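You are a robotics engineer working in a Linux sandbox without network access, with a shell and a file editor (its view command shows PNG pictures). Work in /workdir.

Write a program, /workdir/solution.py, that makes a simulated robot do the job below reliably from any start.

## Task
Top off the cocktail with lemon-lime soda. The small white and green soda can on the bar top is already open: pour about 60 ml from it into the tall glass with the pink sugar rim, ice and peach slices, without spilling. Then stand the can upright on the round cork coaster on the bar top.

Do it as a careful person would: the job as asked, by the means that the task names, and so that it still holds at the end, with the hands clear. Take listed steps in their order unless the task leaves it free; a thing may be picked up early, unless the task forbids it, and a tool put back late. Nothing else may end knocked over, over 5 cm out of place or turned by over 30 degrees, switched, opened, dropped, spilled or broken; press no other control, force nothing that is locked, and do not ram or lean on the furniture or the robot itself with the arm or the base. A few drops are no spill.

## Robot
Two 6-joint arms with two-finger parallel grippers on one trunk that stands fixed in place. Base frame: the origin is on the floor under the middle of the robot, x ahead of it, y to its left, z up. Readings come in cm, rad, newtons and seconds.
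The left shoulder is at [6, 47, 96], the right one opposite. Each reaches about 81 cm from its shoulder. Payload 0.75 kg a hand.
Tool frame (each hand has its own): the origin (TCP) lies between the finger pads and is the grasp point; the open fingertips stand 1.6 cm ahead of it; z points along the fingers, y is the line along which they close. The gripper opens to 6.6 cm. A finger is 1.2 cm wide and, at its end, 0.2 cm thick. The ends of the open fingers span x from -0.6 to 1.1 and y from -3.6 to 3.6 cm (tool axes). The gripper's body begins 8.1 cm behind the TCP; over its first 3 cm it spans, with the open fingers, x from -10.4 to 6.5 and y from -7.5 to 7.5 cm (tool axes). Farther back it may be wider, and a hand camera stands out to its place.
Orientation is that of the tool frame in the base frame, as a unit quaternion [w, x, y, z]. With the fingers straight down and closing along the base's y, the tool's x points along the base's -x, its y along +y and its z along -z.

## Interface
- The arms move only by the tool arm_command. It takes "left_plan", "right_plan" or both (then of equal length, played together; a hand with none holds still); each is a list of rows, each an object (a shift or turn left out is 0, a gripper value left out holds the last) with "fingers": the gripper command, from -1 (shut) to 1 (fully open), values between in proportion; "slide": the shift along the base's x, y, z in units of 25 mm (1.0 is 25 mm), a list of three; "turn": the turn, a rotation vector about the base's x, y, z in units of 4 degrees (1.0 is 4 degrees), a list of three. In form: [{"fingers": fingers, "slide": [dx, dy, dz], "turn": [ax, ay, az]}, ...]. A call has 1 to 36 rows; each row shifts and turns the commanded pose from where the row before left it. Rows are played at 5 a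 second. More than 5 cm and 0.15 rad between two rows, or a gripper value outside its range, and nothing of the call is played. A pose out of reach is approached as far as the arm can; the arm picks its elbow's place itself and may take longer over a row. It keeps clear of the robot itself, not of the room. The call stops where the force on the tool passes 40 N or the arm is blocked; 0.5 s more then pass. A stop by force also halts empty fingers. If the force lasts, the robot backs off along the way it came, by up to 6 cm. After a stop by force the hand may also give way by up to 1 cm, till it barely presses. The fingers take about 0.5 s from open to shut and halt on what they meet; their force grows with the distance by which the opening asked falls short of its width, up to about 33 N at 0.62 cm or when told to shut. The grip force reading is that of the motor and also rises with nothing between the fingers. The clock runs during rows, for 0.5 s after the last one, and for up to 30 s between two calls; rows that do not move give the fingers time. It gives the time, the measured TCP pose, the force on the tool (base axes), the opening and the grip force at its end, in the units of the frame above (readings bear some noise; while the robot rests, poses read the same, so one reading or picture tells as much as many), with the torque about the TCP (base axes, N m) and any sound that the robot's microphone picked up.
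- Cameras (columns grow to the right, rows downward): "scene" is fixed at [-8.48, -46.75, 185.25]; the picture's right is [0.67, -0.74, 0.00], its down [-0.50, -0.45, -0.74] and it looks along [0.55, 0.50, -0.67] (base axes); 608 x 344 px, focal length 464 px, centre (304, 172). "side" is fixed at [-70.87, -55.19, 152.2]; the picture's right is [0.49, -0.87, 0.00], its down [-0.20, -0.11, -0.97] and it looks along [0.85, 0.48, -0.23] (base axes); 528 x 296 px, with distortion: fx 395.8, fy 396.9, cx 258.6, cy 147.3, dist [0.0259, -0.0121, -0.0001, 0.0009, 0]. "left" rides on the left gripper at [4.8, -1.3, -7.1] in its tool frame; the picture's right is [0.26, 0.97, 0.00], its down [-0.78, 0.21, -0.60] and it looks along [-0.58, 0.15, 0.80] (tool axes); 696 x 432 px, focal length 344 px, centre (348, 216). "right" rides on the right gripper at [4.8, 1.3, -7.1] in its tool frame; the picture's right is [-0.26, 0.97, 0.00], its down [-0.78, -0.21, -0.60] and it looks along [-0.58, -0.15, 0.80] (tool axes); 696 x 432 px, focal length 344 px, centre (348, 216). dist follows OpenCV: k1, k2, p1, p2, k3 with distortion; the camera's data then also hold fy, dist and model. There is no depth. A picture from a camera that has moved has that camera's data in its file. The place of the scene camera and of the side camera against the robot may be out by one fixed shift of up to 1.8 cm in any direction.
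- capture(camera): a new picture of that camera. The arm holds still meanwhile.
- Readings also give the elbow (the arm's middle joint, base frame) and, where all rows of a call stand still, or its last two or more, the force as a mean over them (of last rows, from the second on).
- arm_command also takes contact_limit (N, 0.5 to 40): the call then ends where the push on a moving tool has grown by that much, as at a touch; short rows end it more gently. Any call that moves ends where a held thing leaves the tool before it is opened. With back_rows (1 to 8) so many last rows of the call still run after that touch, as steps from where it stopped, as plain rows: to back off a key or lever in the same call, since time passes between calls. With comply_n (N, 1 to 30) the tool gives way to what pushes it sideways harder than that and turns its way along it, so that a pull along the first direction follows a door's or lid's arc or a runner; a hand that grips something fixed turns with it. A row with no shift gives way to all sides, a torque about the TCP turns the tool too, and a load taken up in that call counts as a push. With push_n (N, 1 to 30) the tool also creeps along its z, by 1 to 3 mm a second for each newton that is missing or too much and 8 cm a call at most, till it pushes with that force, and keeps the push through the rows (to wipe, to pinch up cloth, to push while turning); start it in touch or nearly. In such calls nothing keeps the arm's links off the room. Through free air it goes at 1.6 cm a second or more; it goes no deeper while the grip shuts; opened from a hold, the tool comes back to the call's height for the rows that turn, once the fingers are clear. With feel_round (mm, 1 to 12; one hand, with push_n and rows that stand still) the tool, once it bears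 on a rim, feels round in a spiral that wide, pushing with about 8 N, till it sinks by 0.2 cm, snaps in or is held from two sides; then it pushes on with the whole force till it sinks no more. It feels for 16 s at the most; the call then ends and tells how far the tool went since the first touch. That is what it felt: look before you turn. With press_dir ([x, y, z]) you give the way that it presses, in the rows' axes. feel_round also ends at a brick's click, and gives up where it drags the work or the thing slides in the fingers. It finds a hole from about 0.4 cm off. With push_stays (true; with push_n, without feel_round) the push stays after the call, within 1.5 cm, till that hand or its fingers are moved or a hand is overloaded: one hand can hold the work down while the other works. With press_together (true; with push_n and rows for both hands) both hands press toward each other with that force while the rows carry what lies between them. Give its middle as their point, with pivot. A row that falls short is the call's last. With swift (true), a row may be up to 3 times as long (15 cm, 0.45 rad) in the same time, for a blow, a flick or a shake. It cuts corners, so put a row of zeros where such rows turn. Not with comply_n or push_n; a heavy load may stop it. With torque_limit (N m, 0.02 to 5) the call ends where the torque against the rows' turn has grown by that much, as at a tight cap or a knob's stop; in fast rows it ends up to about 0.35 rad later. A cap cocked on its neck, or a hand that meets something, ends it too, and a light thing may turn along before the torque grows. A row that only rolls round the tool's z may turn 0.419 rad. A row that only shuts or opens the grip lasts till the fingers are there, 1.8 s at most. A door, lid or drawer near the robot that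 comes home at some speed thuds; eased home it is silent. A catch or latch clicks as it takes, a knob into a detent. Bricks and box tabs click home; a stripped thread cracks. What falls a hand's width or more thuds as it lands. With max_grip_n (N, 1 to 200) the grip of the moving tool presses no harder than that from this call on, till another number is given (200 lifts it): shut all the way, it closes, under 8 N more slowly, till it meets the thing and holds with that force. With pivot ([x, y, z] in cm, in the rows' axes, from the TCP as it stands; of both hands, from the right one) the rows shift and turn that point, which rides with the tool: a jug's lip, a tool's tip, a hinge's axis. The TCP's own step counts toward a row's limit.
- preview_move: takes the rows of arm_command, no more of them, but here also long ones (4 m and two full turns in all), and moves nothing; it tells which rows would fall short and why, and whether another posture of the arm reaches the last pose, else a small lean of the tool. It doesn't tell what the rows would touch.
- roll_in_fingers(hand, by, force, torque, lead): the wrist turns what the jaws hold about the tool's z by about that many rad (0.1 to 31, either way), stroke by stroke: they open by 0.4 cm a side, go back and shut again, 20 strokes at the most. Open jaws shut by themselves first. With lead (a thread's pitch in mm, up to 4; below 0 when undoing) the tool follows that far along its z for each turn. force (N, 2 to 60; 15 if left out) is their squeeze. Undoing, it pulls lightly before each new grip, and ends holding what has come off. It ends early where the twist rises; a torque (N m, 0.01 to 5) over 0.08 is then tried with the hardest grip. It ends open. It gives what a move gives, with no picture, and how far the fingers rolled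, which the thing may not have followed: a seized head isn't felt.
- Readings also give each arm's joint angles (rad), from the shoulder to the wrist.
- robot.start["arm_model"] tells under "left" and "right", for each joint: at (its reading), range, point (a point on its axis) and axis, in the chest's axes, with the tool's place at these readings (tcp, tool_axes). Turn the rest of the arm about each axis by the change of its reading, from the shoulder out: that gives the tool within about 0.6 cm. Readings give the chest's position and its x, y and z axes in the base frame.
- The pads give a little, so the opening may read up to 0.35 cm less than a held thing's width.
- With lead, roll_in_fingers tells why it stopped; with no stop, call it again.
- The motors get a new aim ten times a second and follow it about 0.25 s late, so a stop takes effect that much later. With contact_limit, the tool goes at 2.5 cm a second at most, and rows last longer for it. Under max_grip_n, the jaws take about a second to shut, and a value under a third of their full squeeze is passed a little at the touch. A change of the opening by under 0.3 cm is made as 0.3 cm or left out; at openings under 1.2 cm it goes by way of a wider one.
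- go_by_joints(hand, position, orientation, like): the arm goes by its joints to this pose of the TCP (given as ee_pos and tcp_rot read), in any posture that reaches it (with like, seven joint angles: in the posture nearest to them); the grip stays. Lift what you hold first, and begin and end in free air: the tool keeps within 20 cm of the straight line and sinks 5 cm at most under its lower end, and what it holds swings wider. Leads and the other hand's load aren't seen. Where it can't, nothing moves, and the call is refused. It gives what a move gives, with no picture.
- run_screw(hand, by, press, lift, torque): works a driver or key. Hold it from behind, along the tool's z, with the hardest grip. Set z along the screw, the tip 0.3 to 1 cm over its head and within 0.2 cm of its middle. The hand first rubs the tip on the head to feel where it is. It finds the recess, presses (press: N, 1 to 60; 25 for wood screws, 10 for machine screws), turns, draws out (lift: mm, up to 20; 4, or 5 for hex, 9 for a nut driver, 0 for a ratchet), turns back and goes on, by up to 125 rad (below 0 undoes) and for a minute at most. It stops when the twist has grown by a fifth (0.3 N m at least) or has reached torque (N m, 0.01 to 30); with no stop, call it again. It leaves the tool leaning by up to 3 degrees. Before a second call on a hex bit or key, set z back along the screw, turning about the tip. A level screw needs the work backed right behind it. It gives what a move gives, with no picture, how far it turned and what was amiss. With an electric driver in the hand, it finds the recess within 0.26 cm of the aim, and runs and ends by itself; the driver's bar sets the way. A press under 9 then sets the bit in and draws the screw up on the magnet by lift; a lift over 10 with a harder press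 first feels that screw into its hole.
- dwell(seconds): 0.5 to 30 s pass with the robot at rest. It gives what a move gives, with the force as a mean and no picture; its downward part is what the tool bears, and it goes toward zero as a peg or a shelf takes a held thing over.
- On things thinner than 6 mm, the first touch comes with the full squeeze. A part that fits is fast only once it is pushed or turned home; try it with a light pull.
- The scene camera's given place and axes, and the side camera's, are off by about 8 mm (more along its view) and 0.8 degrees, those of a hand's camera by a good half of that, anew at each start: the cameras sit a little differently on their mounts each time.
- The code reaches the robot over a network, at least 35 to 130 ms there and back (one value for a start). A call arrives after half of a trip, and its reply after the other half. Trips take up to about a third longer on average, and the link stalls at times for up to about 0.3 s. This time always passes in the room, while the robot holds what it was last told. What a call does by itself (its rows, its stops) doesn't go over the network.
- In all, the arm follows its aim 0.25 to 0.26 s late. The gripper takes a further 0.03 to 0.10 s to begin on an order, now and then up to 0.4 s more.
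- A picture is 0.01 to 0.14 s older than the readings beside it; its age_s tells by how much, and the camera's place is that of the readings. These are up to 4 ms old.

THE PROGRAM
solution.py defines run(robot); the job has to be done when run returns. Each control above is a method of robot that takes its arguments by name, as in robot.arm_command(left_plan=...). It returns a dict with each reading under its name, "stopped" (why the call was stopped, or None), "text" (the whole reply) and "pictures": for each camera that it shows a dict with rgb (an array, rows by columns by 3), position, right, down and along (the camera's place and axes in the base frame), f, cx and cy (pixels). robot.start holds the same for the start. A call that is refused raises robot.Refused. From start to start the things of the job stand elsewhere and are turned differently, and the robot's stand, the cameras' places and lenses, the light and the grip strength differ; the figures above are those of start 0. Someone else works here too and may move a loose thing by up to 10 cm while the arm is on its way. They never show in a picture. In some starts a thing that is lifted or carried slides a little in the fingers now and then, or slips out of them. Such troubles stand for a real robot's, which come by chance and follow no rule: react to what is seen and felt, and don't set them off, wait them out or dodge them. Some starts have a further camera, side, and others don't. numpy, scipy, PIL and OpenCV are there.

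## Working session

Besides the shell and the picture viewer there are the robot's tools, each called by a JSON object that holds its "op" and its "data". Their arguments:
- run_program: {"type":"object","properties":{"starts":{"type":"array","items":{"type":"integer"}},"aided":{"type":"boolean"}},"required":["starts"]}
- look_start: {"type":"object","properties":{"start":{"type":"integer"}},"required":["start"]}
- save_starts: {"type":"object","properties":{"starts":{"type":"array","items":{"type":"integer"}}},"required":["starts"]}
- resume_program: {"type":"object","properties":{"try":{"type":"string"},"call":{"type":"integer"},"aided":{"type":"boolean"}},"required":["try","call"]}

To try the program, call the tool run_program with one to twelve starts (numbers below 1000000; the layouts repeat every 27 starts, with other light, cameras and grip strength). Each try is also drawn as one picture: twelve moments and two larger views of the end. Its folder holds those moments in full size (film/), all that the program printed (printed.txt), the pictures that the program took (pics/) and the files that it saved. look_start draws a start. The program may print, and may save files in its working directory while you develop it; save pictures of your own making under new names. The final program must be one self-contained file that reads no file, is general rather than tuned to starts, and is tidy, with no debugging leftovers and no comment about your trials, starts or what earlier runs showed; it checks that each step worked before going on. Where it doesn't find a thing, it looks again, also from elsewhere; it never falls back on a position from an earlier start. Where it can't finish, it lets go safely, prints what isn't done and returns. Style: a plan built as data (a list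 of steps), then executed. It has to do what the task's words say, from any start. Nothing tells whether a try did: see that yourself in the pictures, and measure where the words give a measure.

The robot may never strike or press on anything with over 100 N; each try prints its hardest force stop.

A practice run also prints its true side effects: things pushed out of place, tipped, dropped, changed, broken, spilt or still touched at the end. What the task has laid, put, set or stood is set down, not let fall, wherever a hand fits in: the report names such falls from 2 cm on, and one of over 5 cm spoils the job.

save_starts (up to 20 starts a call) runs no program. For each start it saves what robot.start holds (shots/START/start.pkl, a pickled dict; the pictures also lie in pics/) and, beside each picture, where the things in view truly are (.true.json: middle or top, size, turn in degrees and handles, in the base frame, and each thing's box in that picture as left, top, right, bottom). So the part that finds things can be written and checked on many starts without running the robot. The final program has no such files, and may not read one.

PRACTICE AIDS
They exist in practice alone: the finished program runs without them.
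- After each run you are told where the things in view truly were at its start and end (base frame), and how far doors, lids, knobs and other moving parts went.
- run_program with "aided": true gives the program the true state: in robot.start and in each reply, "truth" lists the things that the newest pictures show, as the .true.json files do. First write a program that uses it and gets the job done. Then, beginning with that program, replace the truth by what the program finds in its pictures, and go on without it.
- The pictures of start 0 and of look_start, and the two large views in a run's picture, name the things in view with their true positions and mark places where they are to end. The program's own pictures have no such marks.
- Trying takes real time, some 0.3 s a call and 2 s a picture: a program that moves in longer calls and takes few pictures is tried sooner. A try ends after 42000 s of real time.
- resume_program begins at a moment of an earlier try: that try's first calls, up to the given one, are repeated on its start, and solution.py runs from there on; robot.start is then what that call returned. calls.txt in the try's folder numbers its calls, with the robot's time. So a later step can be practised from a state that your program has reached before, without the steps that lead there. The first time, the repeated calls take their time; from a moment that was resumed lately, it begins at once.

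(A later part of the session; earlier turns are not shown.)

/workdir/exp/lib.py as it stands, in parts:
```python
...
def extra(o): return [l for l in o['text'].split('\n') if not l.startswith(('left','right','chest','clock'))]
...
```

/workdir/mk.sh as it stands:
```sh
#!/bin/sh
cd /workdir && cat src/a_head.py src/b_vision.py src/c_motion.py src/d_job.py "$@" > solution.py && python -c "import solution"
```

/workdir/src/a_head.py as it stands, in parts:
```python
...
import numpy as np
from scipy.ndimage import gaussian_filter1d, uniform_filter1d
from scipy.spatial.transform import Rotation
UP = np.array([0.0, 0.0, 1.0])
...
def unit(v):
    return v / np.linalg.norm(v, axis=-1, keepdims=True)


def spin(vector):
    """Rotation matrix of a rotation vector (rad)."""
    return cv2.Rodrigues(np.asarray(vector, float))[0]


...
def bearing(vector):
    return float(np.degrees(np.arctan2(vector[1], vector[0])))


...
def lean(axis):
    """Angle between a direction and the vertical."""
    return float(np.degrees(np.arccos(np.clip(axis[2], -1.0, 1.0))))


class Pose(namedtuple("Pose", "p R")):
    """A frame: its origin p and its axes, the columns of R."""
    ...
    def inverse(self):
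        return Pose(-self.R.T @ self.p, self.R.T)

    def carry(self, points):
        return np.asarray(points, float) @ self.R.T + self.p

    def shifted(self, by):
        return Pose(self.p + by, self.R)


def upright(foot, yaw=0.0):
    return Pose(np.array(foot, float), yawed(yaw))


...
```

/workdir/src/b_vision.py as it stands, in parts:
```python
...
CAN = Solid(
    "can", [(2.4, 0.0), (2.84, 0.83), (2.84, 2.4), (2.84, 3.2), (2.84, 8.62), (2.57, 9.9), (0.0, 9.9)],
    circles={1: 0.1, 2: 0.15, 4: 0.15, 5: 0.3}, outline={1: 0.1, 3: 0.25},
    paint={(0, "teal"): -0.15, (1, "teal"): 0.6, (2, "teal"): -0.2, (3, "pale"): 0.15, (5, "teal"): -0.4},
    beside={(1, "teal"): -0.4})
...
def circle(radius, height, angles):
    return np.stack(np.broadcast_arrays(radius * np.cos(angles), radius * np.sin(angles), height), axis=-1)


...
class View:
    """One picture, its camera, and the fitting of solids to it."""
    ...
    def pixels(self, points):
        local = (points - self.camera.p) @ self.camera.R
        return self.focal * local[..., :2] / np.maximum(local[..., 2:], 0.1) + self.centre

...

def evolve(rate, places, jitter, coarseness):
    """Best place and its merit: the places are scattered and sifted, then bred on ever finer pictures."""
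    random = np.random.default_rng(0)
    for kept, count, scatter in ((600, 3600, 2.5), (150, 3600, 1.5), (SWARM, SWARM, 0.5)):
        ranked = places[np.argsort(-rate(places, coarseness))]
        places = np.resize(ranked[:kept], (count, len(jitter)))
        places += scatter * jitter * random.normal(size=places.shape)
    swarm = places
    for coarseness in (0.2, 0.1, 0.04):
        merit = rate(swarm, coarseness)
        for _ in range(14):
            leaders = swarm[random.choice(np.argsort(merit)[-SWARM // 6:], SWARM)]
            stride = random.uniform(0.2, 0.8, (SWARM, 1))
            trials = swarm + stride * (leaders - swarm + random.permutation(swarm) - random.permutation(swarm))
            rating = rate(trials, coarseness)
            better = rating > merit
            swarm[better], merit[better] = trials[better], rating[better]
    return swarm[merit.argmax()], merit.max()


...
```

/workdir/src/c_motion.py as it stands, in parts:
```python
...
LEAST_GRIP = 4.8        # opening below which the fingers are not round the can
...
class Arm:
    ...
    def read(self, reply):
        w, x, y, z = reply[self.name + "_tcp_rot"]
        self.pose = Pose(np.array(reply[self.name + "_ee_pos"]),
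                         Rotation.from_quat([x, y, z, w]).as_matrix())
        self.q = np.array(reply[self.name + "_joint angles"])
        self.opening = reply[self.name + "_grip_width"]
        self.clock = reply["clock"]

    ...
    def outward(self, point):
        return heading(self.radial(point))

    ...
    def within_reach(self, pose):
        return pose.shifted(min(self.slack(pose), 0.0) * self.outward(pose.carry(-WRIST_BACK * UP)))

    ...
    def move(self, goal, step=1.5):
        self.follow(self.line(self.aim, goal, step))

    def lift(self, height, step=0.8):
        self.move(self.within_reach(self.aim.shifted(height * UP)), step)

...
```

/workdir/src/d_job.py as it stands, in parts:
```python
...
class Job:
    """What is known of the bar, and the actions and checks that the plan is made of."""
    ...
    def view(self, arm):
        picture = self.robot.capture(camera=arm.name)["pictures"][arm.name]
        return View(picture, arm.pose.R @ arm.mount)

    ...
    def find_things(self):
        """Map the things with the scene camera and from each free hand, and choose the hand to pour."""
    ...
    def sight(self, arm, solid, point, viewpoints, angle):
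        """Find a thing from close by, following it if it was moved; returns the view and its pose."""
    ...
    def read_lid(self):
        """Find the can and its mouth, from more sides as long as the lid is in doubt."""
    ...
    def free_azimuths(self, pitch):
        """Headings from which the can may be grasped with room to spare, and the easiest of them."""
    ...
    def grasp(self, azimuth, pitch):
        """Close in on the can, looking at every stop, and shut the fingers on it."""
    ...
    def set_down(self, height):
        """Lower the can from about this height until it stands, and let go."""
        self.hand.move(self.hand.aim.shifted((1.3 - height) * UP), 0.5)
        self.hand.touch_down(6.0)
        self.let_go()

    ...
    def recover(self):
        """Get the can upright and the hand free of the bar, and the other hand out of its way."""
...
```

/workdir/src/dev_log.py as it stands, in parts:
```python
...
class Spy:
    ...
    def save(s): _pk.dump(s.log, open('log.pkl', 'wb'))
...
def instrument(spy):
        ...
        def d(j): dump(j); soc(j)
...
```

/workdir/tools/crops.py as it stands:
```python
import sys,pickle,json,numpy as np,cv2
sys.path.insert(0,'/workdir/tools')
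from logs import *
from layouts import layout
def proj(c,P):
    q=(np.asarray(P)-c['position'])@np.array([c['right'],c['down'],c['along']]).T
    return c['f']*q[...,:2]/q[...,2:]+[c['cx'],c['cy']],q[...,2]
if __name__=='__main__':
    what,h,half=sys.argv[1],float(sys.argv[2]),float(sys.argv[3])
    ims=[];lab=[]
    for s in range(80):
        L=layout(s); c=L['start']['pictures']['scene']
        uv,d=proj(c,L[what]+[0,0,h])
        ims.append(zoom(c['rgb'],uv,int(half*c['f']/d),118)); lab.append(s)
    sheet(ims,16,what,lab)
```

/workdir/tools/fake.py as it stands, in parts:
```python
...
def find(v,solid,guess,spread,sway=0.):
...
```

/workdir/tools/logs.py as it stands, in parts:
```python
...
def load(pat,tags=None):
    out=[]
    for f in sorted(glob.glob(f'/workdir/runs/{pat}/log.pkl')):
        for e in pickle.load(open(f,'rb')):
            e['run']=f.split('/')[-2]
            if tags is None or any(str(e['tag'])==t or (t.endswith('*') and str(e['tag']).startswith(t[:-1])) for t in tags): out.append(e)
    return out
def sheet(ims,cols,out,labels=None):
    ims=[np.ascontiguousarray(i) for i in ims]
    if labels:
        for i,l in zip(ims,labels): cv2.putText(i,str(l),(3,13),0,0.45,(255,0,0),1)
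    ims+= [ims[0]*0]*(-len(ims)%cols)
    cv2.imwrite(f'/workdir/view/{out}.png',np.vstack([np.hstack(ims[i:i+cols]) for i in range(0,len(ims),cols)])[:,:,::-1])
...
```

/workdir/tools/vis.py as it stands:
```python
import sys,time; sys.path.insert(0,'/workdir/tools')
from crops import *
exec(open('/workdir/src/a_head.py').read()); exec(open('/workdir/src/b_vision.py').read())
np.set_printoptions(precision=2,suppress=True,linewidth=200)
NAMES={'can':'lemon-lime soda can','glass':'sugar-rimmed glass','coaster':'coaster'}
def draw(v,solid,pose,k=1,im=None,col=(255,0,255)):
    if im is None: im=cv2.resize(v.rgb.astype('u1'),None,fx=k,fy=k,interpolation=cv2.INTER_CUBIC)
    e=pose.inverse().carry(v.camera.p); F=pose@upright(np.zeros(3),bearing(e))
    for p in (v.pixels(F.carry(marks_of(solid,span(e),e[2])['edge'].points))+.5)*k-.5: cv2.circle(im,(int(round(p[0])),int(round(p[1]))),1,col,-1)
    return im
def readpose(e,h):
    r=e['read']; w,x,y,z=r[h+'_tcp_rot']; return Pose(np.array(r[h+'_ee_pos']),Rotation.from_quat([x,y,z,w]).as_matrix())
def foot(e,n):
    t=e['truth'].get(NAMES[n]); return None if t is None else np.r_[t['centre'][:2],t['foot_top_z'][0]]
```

```bash
cd /workdir && cut -c1-200 runs/024_start90/dev.txt; tail -15 runs/024_start90/calls.txt | cut -c1-200
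```

```text
0 > find_things
1    scene glass 0.99 moved [ 4.84 -2.05  0.  ] lean 0 err [ 0.44  1.15 -0.02] tilt 0
1    scene can 0.87 moved [ -6.82 -11.63   0.  ] lean 0 err [0.68 0.67 0.05] tilt 0
1    scene coaster 0.88 moved [-9.54  2.66  0.  ] lean 0 err [0.16 0.66 0.  ] tilt 0
1 > look_over
4    scene glass 1.00 moved [0.06 0.03 0.  ] lean 0 err [ 0.51  1.18 -0.02] tilt 0
4    scene can 0.87 moved [-0.01  0.01  0.  ] lean 0 err [0.68 0.68 0.05] tilt 0
4    scene coaster 0.88 moved [-0.09 -0.05  0.  ] lean 0 err [0.07 0.61 0.  ] tilt 0
4    left glass 1.26 moved [-1.02 -0.74 -0.58] lean 3 err [-0.57 -0.13 -0.62] tilt 0
4    left coaster 0.98 moved [-0.75  0.69 -0.32] lean 3 err [-0.7   1.3  -0.32] tilt 0
4    left can 1.11 moved [-1.56  0.35 -1.05] lean 2 err [-0.98  0.92 -1.01] tilt 0
5 > look_over
8    scene glass 0.67 moved [-0.2   0.02  0.  ] lean 0 err [ 0.31  1.2  -0.02] tilt 0
8    scene can 0.34 moved [-2.64  2.44  0.  ] lean 0 err [-2.5   4.21  0.05] tilt 0
8    scene coaster 0.73 moved [-0.48 -1.44  0.  ] lean 0 err [-0.14  0.59  0.  ] tilt 0
8    right glass 1.12 moved [-1.26  0.01 -0.44] lean 1 err [-0.79  1.11 -0.47] tilt 0
8    right coaster 0.94 moved [-2.46 -0.97  0.37] lean 1 err [-2.6  -0.38  0.37] tilt 0
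8    right can 1.20 moved [-1.81 -1.53 -0.12] lean 2 err [-1.51  0.26 -0.07] tilt 0
9 > take_can
9 > read_lid
12    scene glass 0.69 moved [0.52 0.13 0.  ] lean 0 err [ 0.83  1.33 -0.02] tilt 0
12    scene can 0.61 moved [0.94 0.44 0.  ] lean 0 err [0.53 0.67 0.05] tilt 0
12    right can 1.21 moved [0.48 0.17 0.8 ] lean 2 err [-1.01  0.34  0.4 ] tilt 0
12    mouth 90 lead 0.19 89.0
12 > grasp 7.5 30.0
15    mount [ 0.05  0.22 -0.57] 0.85
15    right can 1.28 moved [ 1.3  -1.59 -0.77] lean 2 err [ 0.24 -1.1  -0.37] tilt 0
18    right can 1.40 moved [ 0.52 -0.03  0.37] lean 1 err [ 0.61 -1.15  0.  ] tilt 0
21    right can 1.37 moved [0.06 0.1  0.06] lean 1 err [ 0.62 -1.1   0.06] tilt 0
24    grip -1 5.34 [ 0.02 -0.09 -0.14]
25 > pour
25 > line_up
26    scene glass 0.80 moved [-0.34 -0.12  0.  ] lean 0 err [ 0.49  1.21 -0.02] tilt 0
26 > approach_glass
30    scene glass 0.68 moved [ 0.04 -0.09  0.  ] lean 0 err [ 0.53  1.12 -0.02] tilt 0
30    left glass 1.25 moved [-1.04 -0.58 -0.83] lean 3 err [-1.75 -0.73 -1.45] tilt 0
30 > approach_glass
31    left glass 1.29 moved [-0.06 -0.   -0.  ] lean 3 err [-1.77 -0.74 -1.45] tilt 0
31    left can 1.10 moved [-0.43  2.68 -4.57] lean 13 err [-2.63 -0.88 -2.38] tilt 12
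31    WATCH tilt 0 seen 5.2 true err [-0.77  1.6  -4.6 ] -> [1.19 1.04 0.15] grip 9.9/4.4 F 12 elb 1.48
31 > approach_glass
31   FAILED approach_glass the arm cannot tilt the can over the glass
31   FAILED line_up the arm cannot tilt the can over the glass
31   FAILED pour the arm cannot tilt the can over the glass
31 > recover
32 > pour
32 > line_up
33    scene glass 0.68 moved [-0.06 -0.01  0.  ] lean 0 err [ 0.47  1.11 -0.02] tilt 0
33 > approach_glass
33   FAILED approach_glass the arm cannot tilt the can over the glass
33   FAILED line_up the arm cannot tilt the can over the glass
33   FAILED pour the arm cannot tilt the can over the glass
33 > recover
33 > pour
33 > line_up
34    scene glass 0.69 moved [0.05 0.03 0.  ] lean 0 err [ 0.51  1.14 -0.02] tilt 0
34 > approach_glass
34   FAILED approach_glass the arm cannot tilt the can over the glass
34   FAILED line_up the arm cannot tilt the can over the glass
34   FAILED pour the arm cannot tilt the can over the glass
34 > recover
34 > pour
34 > line_up
35    scene glass 0.68 moved [-0.06 -0.01  0.  ] lean 0 err [ 0.45  1.14 -0.02] tilt 0
35 > approach_glass
35   FAILED approach_glass the arm cannot tilt the can over the glass
35   FAILED line_up the arm cannot tilt the can over the glass
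35   FAILED pour the arm cannot tilt the can over the glass
35 > recover
35 > pour
35 > line_up
36    scene glass 0.69 moved [-0. -0.  0.] lean 0 err [ 0.45  1.14 -0.02] tilt 0
36 > approach_glass
36   FAILED approach_glass the arm cannot tilt the can over the glass
36   FAILED line_up the arm cannot tilt the can over the glass
36   FAILED pour the arm cannot tilt the can over the glass
36 > recover
36 > pour
36 > line_up
37    scene glass 0.68 moved [0.08 0.01 0.  ] lean 0 err [ 0.53  1.14 -0.02] tilt 0
37 > approach_glass
37   FAILED approach_glass the arm cannot tilt the can over the glass
37   FAILED line_up the arm cannot tilt the can over the glass
37   FAILED pour the arm cannot tilt the can over the glass
37 > recover
37 > put_back
38   FAILED put_back the can slipped out of the fingers
38 > clear_hands
25 54.1 s arm_command
26 54.2 s capture
27 58.8 s arm_command
28 61.8 s arm_command
29 61.9 s capture
30 62.0 s capture
31 64.5 s capture
32 69.0 s arm_command
33 69.1 s capture
34 70.2 s capture
35 71.3 s capture
36 72.4 s capture
37 73.6 s capture
38 77.7 s arm_command
39 81.4 s arm_command
```

View /workdir/runs/024_start90/film.png

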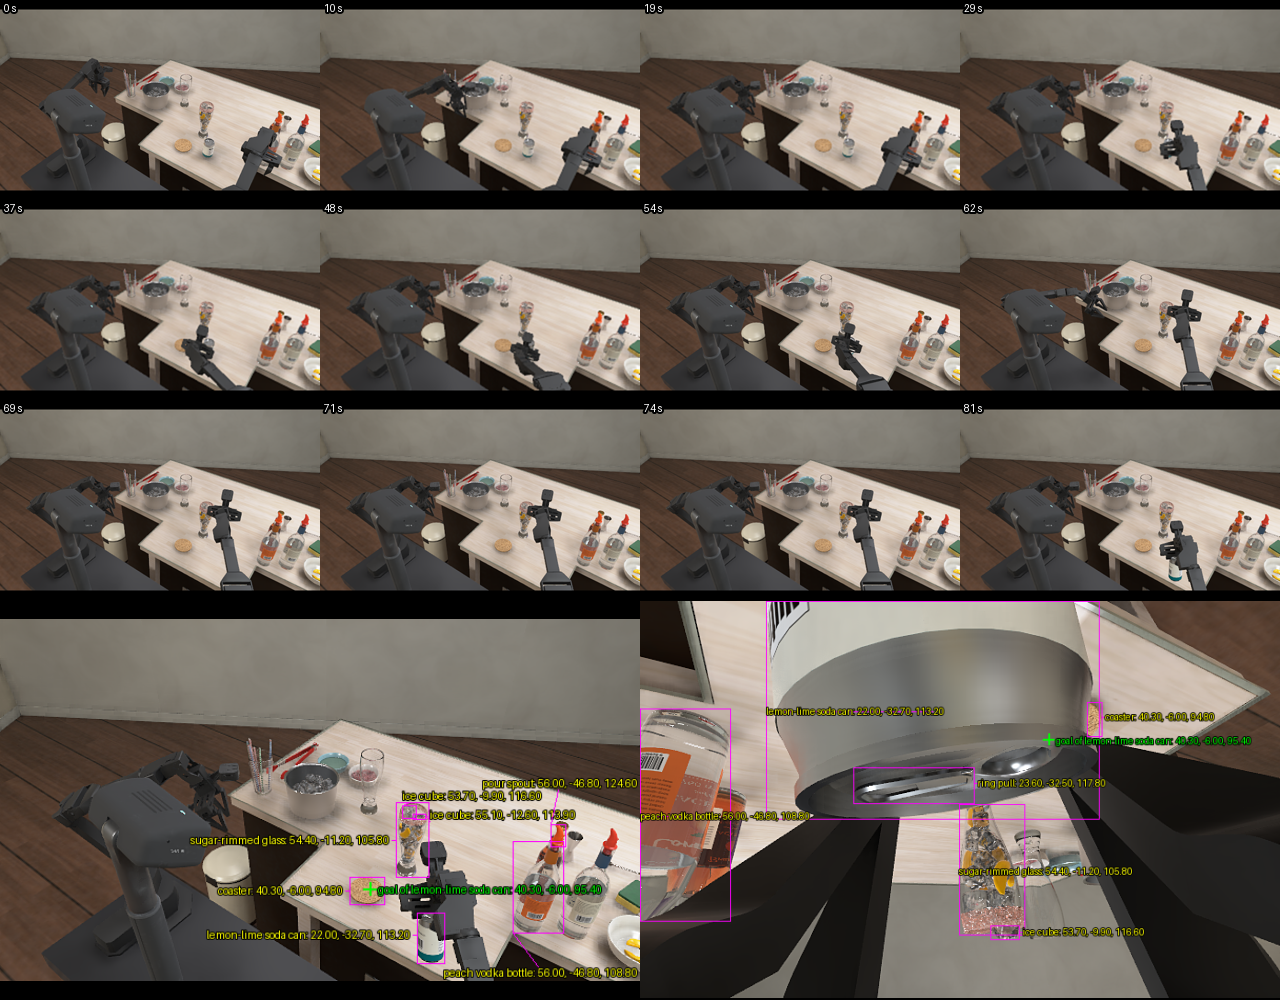

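```bash
cd /workdir && cat > exp/own.py <<'E'

def run(robot):
    global GRIP_HEIGHT, LEAST_GRIP
    spy=Spy(robot); instrument(spy); j=Job(spy); LEAST_GRIP=3.5
    try:
        j.find_things(); A=j.hand
        for h,pitch in ((5.3,30),(6.8,30),(8.3,38),(9.5,20),(9.5,42)):
            GRIP_HEIGHT=h; j.read_lid(); free,az=j.free_azimuths(pitch); j.grasp(az,pitch)
            spy.notes=dict(held=tuple(A.held),mount=A.mount,h=h,pitch=pitch,opening=A.opening); spy.tag='own'
            A.lift(3.0); j.view(A)
            if h in (5.3,8.3):
                a=A.aim; A.move(A.within_reach(a.shifted(20*UP-4*A.outward(a.p)))); j.view(A); A.move(a)
            j.set_down(3.0)
    except Exception: _tb.print_exc()
    finally: spy.save()
E
./mk.sh src/dev_log.py exp/own.py
```

```text
(no output)
```

{"op": "run_program", "data": {"starts": [30,39,44], "aided": true}}

```text
start 30: the program ran to its end; ended at 55 s after 27 calls; force stops 0; side effects: none; picture: runs/025_start30/film.png
truly, at the start (base frame, cm): lemon-lime soda can middle [33.4, -6.0, 99.4], turned -24.0 degrees; sugar-rimmed glass middle [54.4, 13.8, 105.8], turned 90.0 degrees; coaster middle [41.6, 26.3, 94.8], turned 66.0 degrees; pour spout middle [61.0, -32.0, 125.2], turned 114.0 degrees; peach slice middle [59.8, -47.0, 95.8], turned -90.0 degrees; ice cube middle [59.1, 60.1, 99.3], turned 103.0 degrees; peach schnapps bottle middle [61.0, -32.0, 109.1], turned 114.0 degrees; ice cube middle [63.5, 51.0, 101.2], turned 84.0 degrees; pour spout middle [56.0, -21.8, 124.6], turned 114.0 degrees; peach bowl middle [62.0, -47.0, 97.3], turned 90.0 degrees; peach vodka bottle middle [56.0, -21.8, 108.8], turned 114.0 degrees; ice bucket middle [63.5, 56.0, 100.5], turned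 90.0 degrees; ice cube middle [64.0, 57.4, 100.6], turned 156.0 degrees; peach slice middle [64.2, -47.0, 95.8], turned 90.0 degrees; ice cube middle [53.7, 15.1, 116.6], turned 97.0 degrees; paper straw middle [57.8, 73.8, 105.3], turned -132.0 degrees
truly, at the end (base frame, cm): lemon-lime soda can middle [34.6, -5.8, 99.4], turned -18.0 degrees; sugar-rimmed glass middle [54.4, 13.8, 105.8], turned 90.0 degrees; coaster middle [41.6, 26.3, 94.8], turned 66.0 degrees; ring pull middle [33.8, -5.5, 104.2], turned to -0.0 degrees (shut 0.0, open 85.0); ice cube middle [55.1, 12.4, 113.9], turned 88.0 degrees; peach vodka bottle middle [56.0, -21.8, 108.8], turned 114.0 degrees; ice cube middle [53.7, 15.1, 116.6], turned 97.0 degrees; ice cube middle [55.4, 15.3, 113.9], turned 84.0 degrees; pour spout middle [56.0, -21.8, 124.6], turned 114.0 degrees; pour spout middle [61.0, -32.0, 125.2], turned 114.0 degrees; peach schnapps bottle middle [61.0, -32.0, 109.1], turned 114.0 degrees; peach bellini bottle middle [71.5, -20.5, 105.8], turned 120.0 degrees; twist-off cap middle [71.5, -20.5, 117.1], turned 120.0 degrees; peach slice middle [59.8, -47.0, 95.8], turned -90.0 degrees
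truly, parts that move: ring pull turns from 0 (shut) to 85 (open) degrees: -0 at the start, -0 to -0 on the way, -0 at the end
Traceback (most recent call last):
  File "solution.py", line 1186, in run
    a=A.aim; A.move(A.within_reach(a.shifted(20*UP-4*A.outward(a.p)))); j.view(A); A.move(a)
             ~~~~~~^^^^^^^^^^^^^^^^^^^^^^^^^^^^^^^^^^^^^^^^^^^^^^^^^^^
  File "solution.py", line 568, in move
    self.follow(self.line(self.aim, goal, step))
    ~~~~~~~~~~~^^^^^^^^^^^^^^^^^^^^^^^^^^^^^^^^^
  File "solution.py", line 551, in follow
    self.command(rows)
    ~~~~~~~~~~~~^^^^^^
  File "solution.py", line 527, in command
    raise Failed("the can slipped out of the fingers")
<run_path>.Failed: the can slipped out of the fingers

start 39: the program ran to its end; ended at 135 s after 80 calls; force stops 0; side effects: none; picture: runs/025_start39/film.png
truly, at the start (base frame, cm): lemon-lime soda can middle [35.7, -16.7, 99.4], turned 173.0 degrees; sugar-rimmed glass middle [54.4, -16.2, 105.8], turned 90.0 degrees; coaster middle [41.7, 0.6, 94.8], turned -15.0 degrees; pour spout middle [56.0, -51.8, 124.6], turned 114.0 degrees; peach vodka bottle middle [56.0, -51.8, 108.8], turned 114.0 degrees; paper straw middle [57.0, 46.3, 105.3], turned 166.0 degrees; paper straw middle [57.2, 44.9, 105.3], turned -165.0 degrees; paper straw middle [57.3, 47.1, 105.3], turned 154.0 degrees; paper straw middle [57.8, 47.9, 105.3], turned 143.0 degrees; paper straw middle [57.8, 43.8, 105.3], turned -132.0 degrees; paper straw middle [58.5, 48.5, 105.3], turned 130.0 degrees; paper straw middle [59.8, 48.9, 105.3], turned 96.0 degrees; ring pull middle [36.5, -16.8, 104.2], turned to -0.0 degrees (shut 0.0, open 85.0); pint glass middle [60.1, 45.9,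 102.0], turned 90.0 degrees; paper straw middle [61.8, 43.4, 105.3], turned -46.0 degrees; paper straw middle [62.5, 44.0, 105.3], turned -35.0 degrees
truly, at the end (base frame, cm): lemon-lime soda can middle [36.0, -17.1, 99.4], turned 172.0 degrees; sugar-rimmed glass middle [54.4, -16.2, 105.8], turned 90.0 degrees; coaster middle [41.7, 0.6, 94.8], turned -15.0 degrees; scored flap middle [35.2, -17.0, 103.3], turned to 80.0 degrees (shut 0.0, open 80.0); ring pull middle [36.8, -17.2, 104.2], turned to -0.0 degrees (shut 0.0, open 85.0); ice cube middle [53.7, -14.9, 116.6], turned 97.0 degrees; ice cube middle [55.1, -17.6, 113.9], turned 88.0 degrees; ice cube middle [55.4, -14.7, 113.9], turned 84.0 degrees; paper straw middle [57.2, 44.9, 105.3], turned -165.0 degrees; paper straw middle [57.8, 43.8, 105.3], turned -132.0 degrees; paper straw middle [57.0, 46.3, 105.3], turned 166.0 degrees; peach vodka bottle middle [56.0, -51.8, 108.8], turned 114.0 degrees; paper straw middle [57.3, 47.1, 105.3], turned 154.0 degrees; paper straw middle [57.8, 47.9, 105.3], turned 143.0 degrees; pour spout middle [56.0, -51.8, 124.6], turned 114.0 degrees; paper straw middle [58.5, 48.5, 105.3], turned 130.0 degrees
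truly, parts that move: ring pull turns from 0 (shut) to 85 (open) degrees: -0 at the start, -0 to -0 on the way, -0 at the end; scored flap turns from 0 (shut) to 80 (open) degrees: 80 at the start, 80 to 80 on the way, 80 at the end
Traceback (most recent call last):
  File "solution.py", line 1182, in run
    GRIP_HEIGHT=h; j.read_lid(); free,az=j.free_azimuths(pitch); j.grasp(az,pitch)
                                                                 ~~~~~~~^^^^^^^^^^
  File "solution.py", line 1094, in g
    try: return f(self,*a,**k)
                ~^^^^^^^^^^^^^
  File "solution.py", line 835, in grasp
    raise Failed("the can is not where it was")
<run_path>.Failed: the can is not where it was

start 44: the program ran to its end; ended at 125 s after 71 calls; force stops 0; side effects: none; picture: runs/025_start44/film.png
truly, at the start (base frame, cm): lemon-lime soda can middle [45.6, -27.8, 99.4], turned 129.0 degrees; sugar-rimmed glass middle [54.4, -11.2, 105.8], turned 90.0 degrees; coaster middle [31.0, 10.7, 94.8], turned -164.0 degrees; pour spout middle [56.0, -46.8, 124.6], turned 114.0 degrees; peach vodka bottle middle [56.0, -46.8, 108.8], turned 114.0 degrees; paper straw middle [57.2, 49.9, 105.3], turned -165.0 degrees; paper straw middle [57.0, 51.3, 105.3], turned 166.0 degrees; paper straw middle [57.3, 52.1, 105.3], turned 154.0 degrees; paper straw middle [57.8, 48.8, 105.3], turned -132.0 degrees; paper straw middle [57.8, 52.9, 105.3], turned 143.0 degrees; paper straw middle [61.8, 48.4, 105.3], turned -46.0 degrees; pint glass middle [60.1, 50.9, 102.0], turned 90.0 degrees; pour spout middle [61.0, -57.0, 125.2], turned 114.0 degrees; paper straw middle [62.5, 49.0, 105.3], turned -35.0 degrees; peach schnapps bottle middle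 [61.0, -57.0, 109.1], turned 114.0 degrees; ice cube middle [57.2, 31.2, 99.5], turned 94.0 degrees
truly, at the end (base frame, cm): lemon-lime soda can middle [46.2, -27.3, 99.4], turned 129.0 degrees; sugar-rimmed glass middle [54.4, -11.2, 105.8], turned 90.0 degrees; coaster middle [31.0, 10.7, 94.8], turned -164.0 degrees; scored flap middle [45.7, -26.8, 103.3], turned to 80.0 degrees (shut 0.0, open 80.0); ring pull middle [46.7, -28.0, 104.2], turned to -0.0 degrees (shut 0.0, open 85.0); ice cube middle [55.1, -12.6, 113.9], turned 88.0 degrees; ice cube middle [53.7, -9.9, 116.6], turned 97.0 degrees; peach vodka bottle middle [56.0, -46.8, 108.8], turned 114.0 degrees; pour spout middle [56.0, -46.8, 124.6], turned 114.0 degrees; peach schnapps bottle middle [61.0, -57.0, 109.1], turned 114.0 degrees; twist-off cap middle [71.5, -45.5, 117.1], turned 120.0 degrees; peach bellini bottle middle [71.5, -45.5, 105.8], turned 120.0 degrees; ice cube middle [57.2, 31.2, 99.5], turned 94.0 degrees; pour spout middle [61.0, -57.0, 125.2], turned 114.0 degrees; ice cube middle [58.5, 26.6, 100.1], turned 48.0 degrees; ice cube middle [58.1, 28.0, 97.6], turned 106.0 degrees
truly, parts that move: ring pull turns from 0 (shut) to 85 (open) degrees: -0 at the start, -0 to -0 on the way, -0 at the end; scored flap turns from 0 (shut) to 80 (open) degrees: 80 at the start, 80 to 80 on the way, 80 at the end
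Traceback (most recent call last):
  File "solution.py", line 1182, in run
    GRIP_HEIGHT=h; j.read_lid(); free,az=j.free_azimuths(pitch); j.grasp(az,pitch)
                                                                 ~~~~~~~^^^^^^^^^^
  File "solution.py", line 1094, in g
    try: return f(self,*a,**k)
                ~^^^^^^^^^^^^^
  File "solution.py", line 835, in grasp
    raise Failed("the can is not where it was")
<run_path>.Failed: the can is not where it was
```

```bash
cd /workdir/tools && tail -n 12 ../runs/025_start30/dev.txt | cut -c1-250; cat > t_own.py <<'E'
from vis import *
ims=[];lab=[]
for e in load('025*',['own']):
    if e['cam']=='scene': continue
    n=e['notes']; T=readpose(e,e['cam']); v=View(e['pic'],T.R@n['mount']); H=Pose(*n['held'])
    nom=H@upright((n['h']-5.3)*UP)
    p,s=v.find(CAN,T@nom.shifted(-1.5*H.R[:,2]),(1.5,1.5,4),5); d=(T@H).inverse()@p
    print(e['run'],e['n'],n['h'],n['pitch'],'open %.2f'%n['opening'],'%.2f'%s,d.carry(n['h']*UP)-n['h']*UP,'lean %.1f'%lean(d.R[:,2]),'true dist %.2f'%np.linalg.norm(T.p-e['truth'][NAMES['can']]['centre']))
    ims.append(cv2.resize(draw(v,CAN,p)[::-1,::-1],None,fx=.55,fy=.55,interpolation=cv2.INTER_AREA)); lab.append('%s %.1f %.2f'%(e['run'],n['h'],s))
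sheet(ims,4,'a',lab)
E
python t_own.py
```

```text
9 > read_lid
12    scene glass 1.06 moved [-0.03 -0.    0.  ] lean 0 err [-0.77 -0.83 -0.02] tilt 0
12    scene can 0.94 moved [-0.6   1.02  0.  ] lean 0 err [-0.65 -0.38  0.05] tilt 0
12    left can 1.11 moved [ 0.86 -0.11  0.98] lean 3 err [-0.42  1.16 -0.44] tilt 0
12    mouth -27 lead 0.27 -24.0
12 > grasp -32.5 30.0
15    mount [ 0.39 -0.25 -0.09] 0.77
15    left can 1.20 moved [2.02 0.39 0.27] lean 2 err [ 1.49  1.52 -0.16] tilt 0
18    left can 1.17 moved [ 0.27 -0.26  0.44] lean 1 err [1.68 1.42 0.28] tilt 0
21    left can 1.19 moved [0.09 0.01 0.02] lean 1 err [1.74 1.42 0.3 ] tilt 0
24    grip -1 5.28 [ 0.11 -0.07 -0.03]
27   CALL stopped in row 7 (left hand): the held thing left the tool; the commanded pose is now the measured one ['stopped in row 7 (left hand): the held thing left the tool; the commanded pose is now the measured one']
025_start30 26 5.3 30 open 5.28 0.43 [ 1.86  0.68 -0.87] lean 5.4 true dist 2.24
025_start39 26 5.3 30 open 5.39 0.91 [-0.45  0.01  0.24] lean 2.5 true dist 2.20
025_start39 28 5.3 30 open 5.39 0.94 [-0.45  0.01  0.21] lean 3.6 true dist 1.46
025_start39 56 6.8 30 open 5.40 0.45 [-0.75 -0.24  0.61] lean 2.9 true dist 2.54
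025_start44 25 5.3 30 open 5.37 0.54 [-0.11 -0.12 -0.26] lean 0.9 true dist 2.11
025_start44 27 5.3 30 open 5.37 0.54 [-1.04 -0.48 -0.61] lean 1.0 true dist 1.80
025_start44 54 6.8 30 open 5.35 0.59 [-0.09 -0.14 -0.19] lean 0.9 true dist 3.51
```

View /workdir/view/a.png

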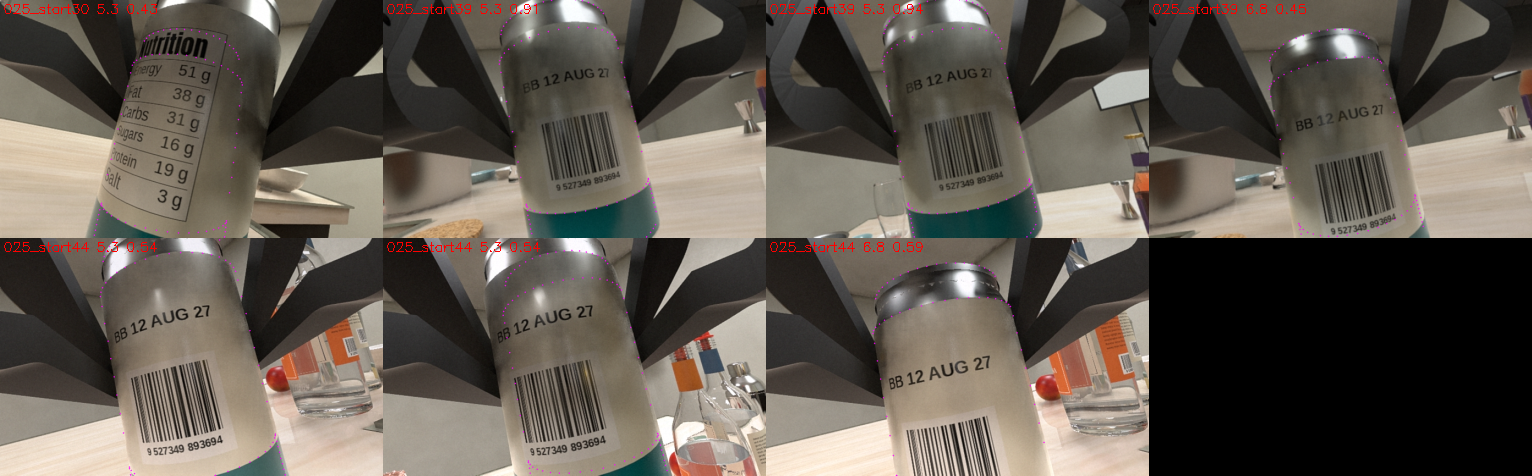

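```bash
cd /workdir && python - <<'E'
p='src/b_vision.py'; s=open(p).read()
s=s.replace('''def evolve(rate''','''class Label:
    """Reads how far the held can has slid, from its print as the holding hand's camera sees it."""

    STEP = 0.05
    HEIGHTS = np.arange(1.5, 9.6, STEP)

    def __init__(self, view, can):
        front = can @ upright(np.zeros(3), bearing(can.inverse().carry(view.camera.p)))
        wall = front.carry(circle(CAN.profile[2][0], self.HEIGHTS[:, None], np.linspace(-0.9, 0.9, 60)))
        self.pixels = view.pixels(wall).astype(np.float32)
        self.before = self.lines(view)

    def lines(self, view):
        shade = cv2.remap(cv2.GaussianBlur(view.log[..., 0], (0, 0), 2.0), self.pixels, None, cv2.INTER_LINEAR,
                          borderMode=cv2.BORDER_REPLICATE)
        return np.tanh(gaussian_filter(shade, (2.0, 2.0), order=(1, 0)) / 0.05)

    def slide(self, view):
        """How far the can has sunk since the first view, or None if the print is out of sight."""
        now = self.lines(view)
        likeness = [unit(self.before[rows:].ravel()) @ unit(now[:len(now) - rows].ravel()) for rows in range(60)]
        self.debug = np.array(likeness)
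        return self.STEP * np.argmax(likeness) if max(likeness) > 0.5 else None


def evolve(rate''')
open(p,'w').write(s)
p='src/a_head.py'; s=open(p).read()
s=s.replace("import gaussian_filter1d,","import gaussian_filter, gaussian_filter1d,")
open(p,'w').write(s)
E
cat > exp/own.py <<'E'

def run(robot):
    global LEAST_GRIP
    spy=Spy(robot); instrument(spy); j=Job(spy); LEAST_GRIP=3.5; gp=Job.grasp_pose; extra=[0,0]
    Job.grasp_pose=lambda s,az,pitch,back: gp(s,az,pitch+extra[1]*(back==0),back).shifted(extra[0]*UP*(back==0))
    try:
        j.find_things(); A=j.hand; az=None
        for h,dp in ((0,0),(0.8,2),(1.8,-4),(2.8,6),(4.1,10)):
          try:
            extra[:]=h,dp; j.read_lid(); az=az or j.free_azimuths(30)[1]; j.grasp(az,30)
            spy.notes=dict(held=tuple(A.held),mount=A.mount,h=5.3+h,pitch=30+dp,opening=A.opening); spy.tag='own'
            j.view(A); A.lift(3.0); j.view(A)
            if h==0:
                a=A.aim; A.move(A.within_reach(a.shifted(20*UP-6*A.outward(a.p)))); j.view(A)
                b=A.aim; A.move(b@Pose(np.zeros(3),spin([0,0,0.25]))); j.view(A); A.move(b); A.move(a)
            j.set_down(3.0)
          except Failed as e: print(e); j.recover()
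    except Exception: _tb.print_exc()
    finally: spy.save()
E
./mk.sh src/dev_log.py exp/own.py
```

```text
(no output)
```

{"op": "run_program", "data": {"starts": [35,41,42,47], "aided": true}}

```text
start 35: the program ran to its end; ended at 259 s after 182 calls; force stops 0; side effects: none; picture: runs/026_start35/film.png
truly, at the start (base frame, cm): lemon-lime soda can middle [53.7, -0.6, 99.4], turned -144.0 degrees; sugar-rimmed glass middle [64.0, 20.0, 105.8], turned 135.0 degrees; coaster middle [50.5, 15.8, 94.8], turned 150.0 degrees; ice cube middle [36.1, 51.9, 99.5], turned 139.0 degrees; ice cube middle [40.2, 49.6, 100.1], turned 93.0 degrees; ice cube middle [34.6, 56.0, 99.3], turned 148.0 degrees; ice cube middle [38.0, 54.6, 99.4], turned -90.0 degrees; ice cube middle [40.8, 53.1, 99.3], turned 151.0 degrees; ice cube middle [40.0, 57.6, 100.6], turned -159.0 degrees; ice cube middle [44.2, 52.6, 101.2], turned 129.0 degrees; ice cube middle [43.0, 50.5, 99.2], turned 153.0 degrees; ice cube middle [37.4, 58.0, 98.9], turned -166.0 degrees; paper straw middle [24.1, 64.8, 105.3], turned -87.0 degrees; ice bucket middle [40.6, 56.2, 100.5], turned 135.0 degrees; paper straw middle [22.9, 65.1, 105.3], turned -120.0 degrees; ice cube middle [36.2, 60.7, 99.1], turned 107.0 degrees
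truly, at the end (base frame, cm): lemon-lime soda can middle [53.3, 0.1, 99.4], turned -146.0 degrees; sugar-rimmed glass middle [64.0, 20.0, 105.8], turned 135.0 degrees; coaster middle [50.5, 15.8, 94.8], turned 150.0 degrees; ring pull middle [54.0, 0.5, 104.2], turned to -0.0 degrees (shut 0.0, open 85.0); ice cube middle [62.6, 20.4, 116.6], turned 142.0 degrees
truly, parts that move: ring pull turns from 0 (shut) to 85 (open) degrees: -0 at the start, -0 to -0 on the way, -0 at the end

start 41: the program ran to its end; ended at 235 s after 150 calls; force stops 0; side effects: none; picture: runs/026_start41/film.png
truly, at the start (base frame, cm): lemon-lime soda can middle [41.8, -12.8, 99.4], turned 50.0 degrees; sugar-rimmed glass middle [54.4, -11.2, 105.8], turned 90.0 degrees; coaster middle [30.2, -1.7, 94.8], turned -180.0 degrees; pour spout middle [56.0, -46.8, 124.6], turned 114.0 degrees; peach vodka bottle middle [56.0, -46.8, 108.8], turned 114.0 degrees; paper straw middle [57.0, 51.3, 105.3], turned 166.0 degrees; paper straw middle [57.2, 49.9, 105.3], turned -165.0 degrees; paper straw middle [57.3, 52.1, 105.3], turned 154.0 degrees; paper straw middle [57.8, 48.8, 105.3], turned -132.0 degrees; paper straw middle [57.8, 52.9, 105.3], turned 143.0 degrees; paper straw middle [58.5, 53.5, 105.3], turned 130.0 degrees; paper straw middle [59.8, 53.9, 105.3], turned 96.0 degrees; paper straw middle [61.8, 48.4, 105.3], turned -46.0 degrees; pint glass middle [60.1, 50.9, 102.0], turned 90.0 degrees; pour spout middle [61.0, -57.0, 125.2], turned 114.0 degrees; paper straw middle [62.5, 49.0, 105.3], turned -35.0 degrees
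truly, at the end (base frame, cm): lemon-lime soda can middle [42.6, -13.9, 99.4], turned 47.0 degrees; sugar-rimmed glass middle [54.4, -11.2, 105.8], turned 90.0 degrees; coaster middle [30.2, -1.7, 94.8], turned -180.0 degrees; ring pull middle [42.0, -14.5, 104.2], turned to -0.0 degrees (shut 0.0, open 85.0); ice cube middle [52.4, -10.7, 114.0], turned 84.0 degrees; ice cube middle [53.7, -9.9, 116.6], turned 97.0 degrees; ice cube middle [55.1, -12.6, 113.9], turned 88.0 degrees; ice cube middle [55.4, -9.7, 113.9], turned 84.0 degrees; peach vodka bottle middle [56.0, -46.8, 108.8], turned 114.0 degrees; pour spout middle [56.0, -46.8, 124.6], turned 114.0 degrees; ice cube middle [57.2, 31.2, 99.5], turned 94.0 degrees; ice cube middle [59.1, 35.1, 99.3], turned 103.0 degrees; ice cube middle [60.4, 31.7, 99.4], turned -135.0 degrees; ice cube middle [61.4, 28.7, 99.3], turned 106.0 degrees; paper straw middle [57.8, 48.8, 105.3], turned -132.0 degrees
truly, parts that move: ring pull turns from 0 (shut) to 85 (open) degrees: -0 at the start, -0 to -0 on the way, -0 at the end

start 42: the program ran to its end; ended at 233 s after 159 calls; force stops 0; side effects: none; picture: runs/026_start42/film.png
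truly, at the start (base frame, cm): lemon-lime soda can middle [41.5, -37.4, 99.4], turned 21.0 degrees; sugar-rimmed glass middle [54.4, -16.2, 105.8], turned 90.0 degrees; coaster middle [41.4, 5.1, 94.8], turned -15.0 degrees; pour spout middle [56.0, -51.8, 124.6], turned 114.0 degrees; peach vodka bottle middle [56.0, -51.8, 108.8], turned 114.0 degrees; paper straw middle [57.0, 46.3, 105.3], turned 166.0 degrees; paper straw middle [57.2, 44.9, 105.3], turned -165.0 degrees; paper straw middle [57.3, 47.1, 105.3], turned 154.0 degrees; paper straw middle [57.8, 47.9, 105.3], turned 143.0 degrees; paper straw middle [57.8, 43.8, 105.3], turned -132.0 degrees; pint glass middle [60.1, 45.9, 102.0], turned 90.0 degrees; paper straw middle [62.5, 44.0, 105.3], turned -35.0 degrees; pour spout middle [61.0, -62.0, 125.2], turned 114.0 degrees; peach schnapps bottle middle [61.0, -62.0, 109.1], turned 114.0 degrees; ice cube middle [55.1, -17.6, 113.9], turned 88.0 degrees; ice cube middle [53.7, -14.9, 116.6], turned 97.0 degrees
truly, at the end (base frame, cm): lemon-lime soda can middle [41.4, -38.4, 99.4], turned 16.0 degrees; sugar-rimmed glass middle [54.4, -16.2, 105.8], turned 90.0 degrees; coaster middle [41.4, 5.1, 94.8], turned -15.0 degrees; ring pull middle [40.6, -38.6, 104.2], turned to -0.0 degrees (shut 0.0, open 85.0); peach vodka bottle middle [56.0, -51.8, 108.8], turned 114.0 degrees; ice cube middle [55.1, -17.6, 113.9], turned 88.0 degrees; pour spout middle [56.0, -51.8, 124.6], turned 114.0 degrees; ice cube middle [53.7, -14.9, 116.6], turned 97.0 degrees; ice cube middle [55.4, -14.7, 113.9], turned 84.0 degrees; peach schnapps bottle middle [61.0, -62.0, 109.1], turned 114.0 degrees; pour spout middle [61.0, -62.0, 125.2], turned 114.0 degrees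; twist-off cap middle [71.5, -50.5, 117.1], turned 120.0 degrees; peach bellini bottle middle [71.5, -50.5, 105.8], turned 120.0 degrees
truly, parts that move: ring pull turns from 0 (shut) to 85 (open) degrees: -0 at the start, -0 to -0 on the way, -0 at the end

start 47: the program ran to its end; ended at 228 s after 149 calls; force stops 0; side effects: none; picture: runs/026_start47/film.png
truly, at the start (base frame, cm): lemon-lime soda can middle [33.4, -12.4, 99.4], turned -5.0 degrees; sugar-rimmed glass middle [54.4, -11.2, 105.8], turned 90.0 degrees; coaster middle [39.5, 6.4, 94.8], turned 164.0 degrees; pour spout middle [56.0, -46.8, 124.6], turned 114.0 degrees; peach vodka bottle middle [56.0, -46.8, 108.8], turned 114.0 degrees; paper straw middle [57.2, 49.9, 105.3], turned -165.0 degrees; paper straw middle [57.3, 52.1, 105.3], turned 154.0 degrees; paper straw middle [57.8, 48.8, 105.3], turned -132.0 degrees; paper straw middle [57.8, 52.9, 105.3], turned 143.0 degrees; paper straw middle [58.5, 53.5, 105.3], turned 130.0 degrees; paper straw middle [59.8, 53.9, 105.3], turned 96.0 degrees; paper straw middle [61.8, 48.4, 105.3], turned -46.0 degrees; pint glass middle [60.1, 50.9, 102.0], turned 90.0 degrees; pour spout middle [61.0, -57.0, 125.2], turned 114.0 degrees; paper straw middle [62.5, 49.0, 105.3], turned -35.0 degrees; peach schnapps bottle middle [61.0, -57.0, 109.1], turned 114.0 degrees
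truly, at the end (base frame, cm): lemon-lime soda can middle [35.1, -13.9, 99.4], turned -15.0 degrees; sugar-rimmed glass middle [54.4, -11.2, 105.8], turned 90.0 degrees; coaster middle [39.5, 6.4, 94.8], turned 164.0 degrees; ring pull middle [34.2, -13.7, 104.2], turned to -0.0 degrees (shut 0.0, open 85.0); ice cube middle [53.7, -9.9, 116.6], turned 97.0 degrees; ice cube middle [55.1, -12.6, 113.9], turned 88.0 degrees; ice cube middle [58.5, 26.6, 100.1], turned 48.0 degrees; ice cube middle [58.1, 28.0, 97.6], turned 106.0 degrees; peach vodka bottle middle [56.0, -46.8, 108.8], turned 114.0 degrees; pour spout middle [56.0, -46.8, 124.6], turned 114.0 degrees; paper straw middle [57.2, 49.9, 105.3], turned -165.0 degrees; paper straw middle [57.8, 48.8, 105.3], turned -132.0 degrees; ice cube middle [61.1, 25.3, 99.2], turned 108.0 degrees; ice cube middle [61.4, 28.7, 99.3], turned 106.0 degrees; paper straw middle [57.3, 52.1, 105.3], turned 154.0 degrees; ice cube middle [63.5, 26.0, 101.2], turned 84.0 degrees
truly, parts that move: ring pull turns from 0 (shut) to 85 (open) degrees: -0 at the start, -0 to -0 on the way, -0 at the end
the can slipped out of the fingers
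```

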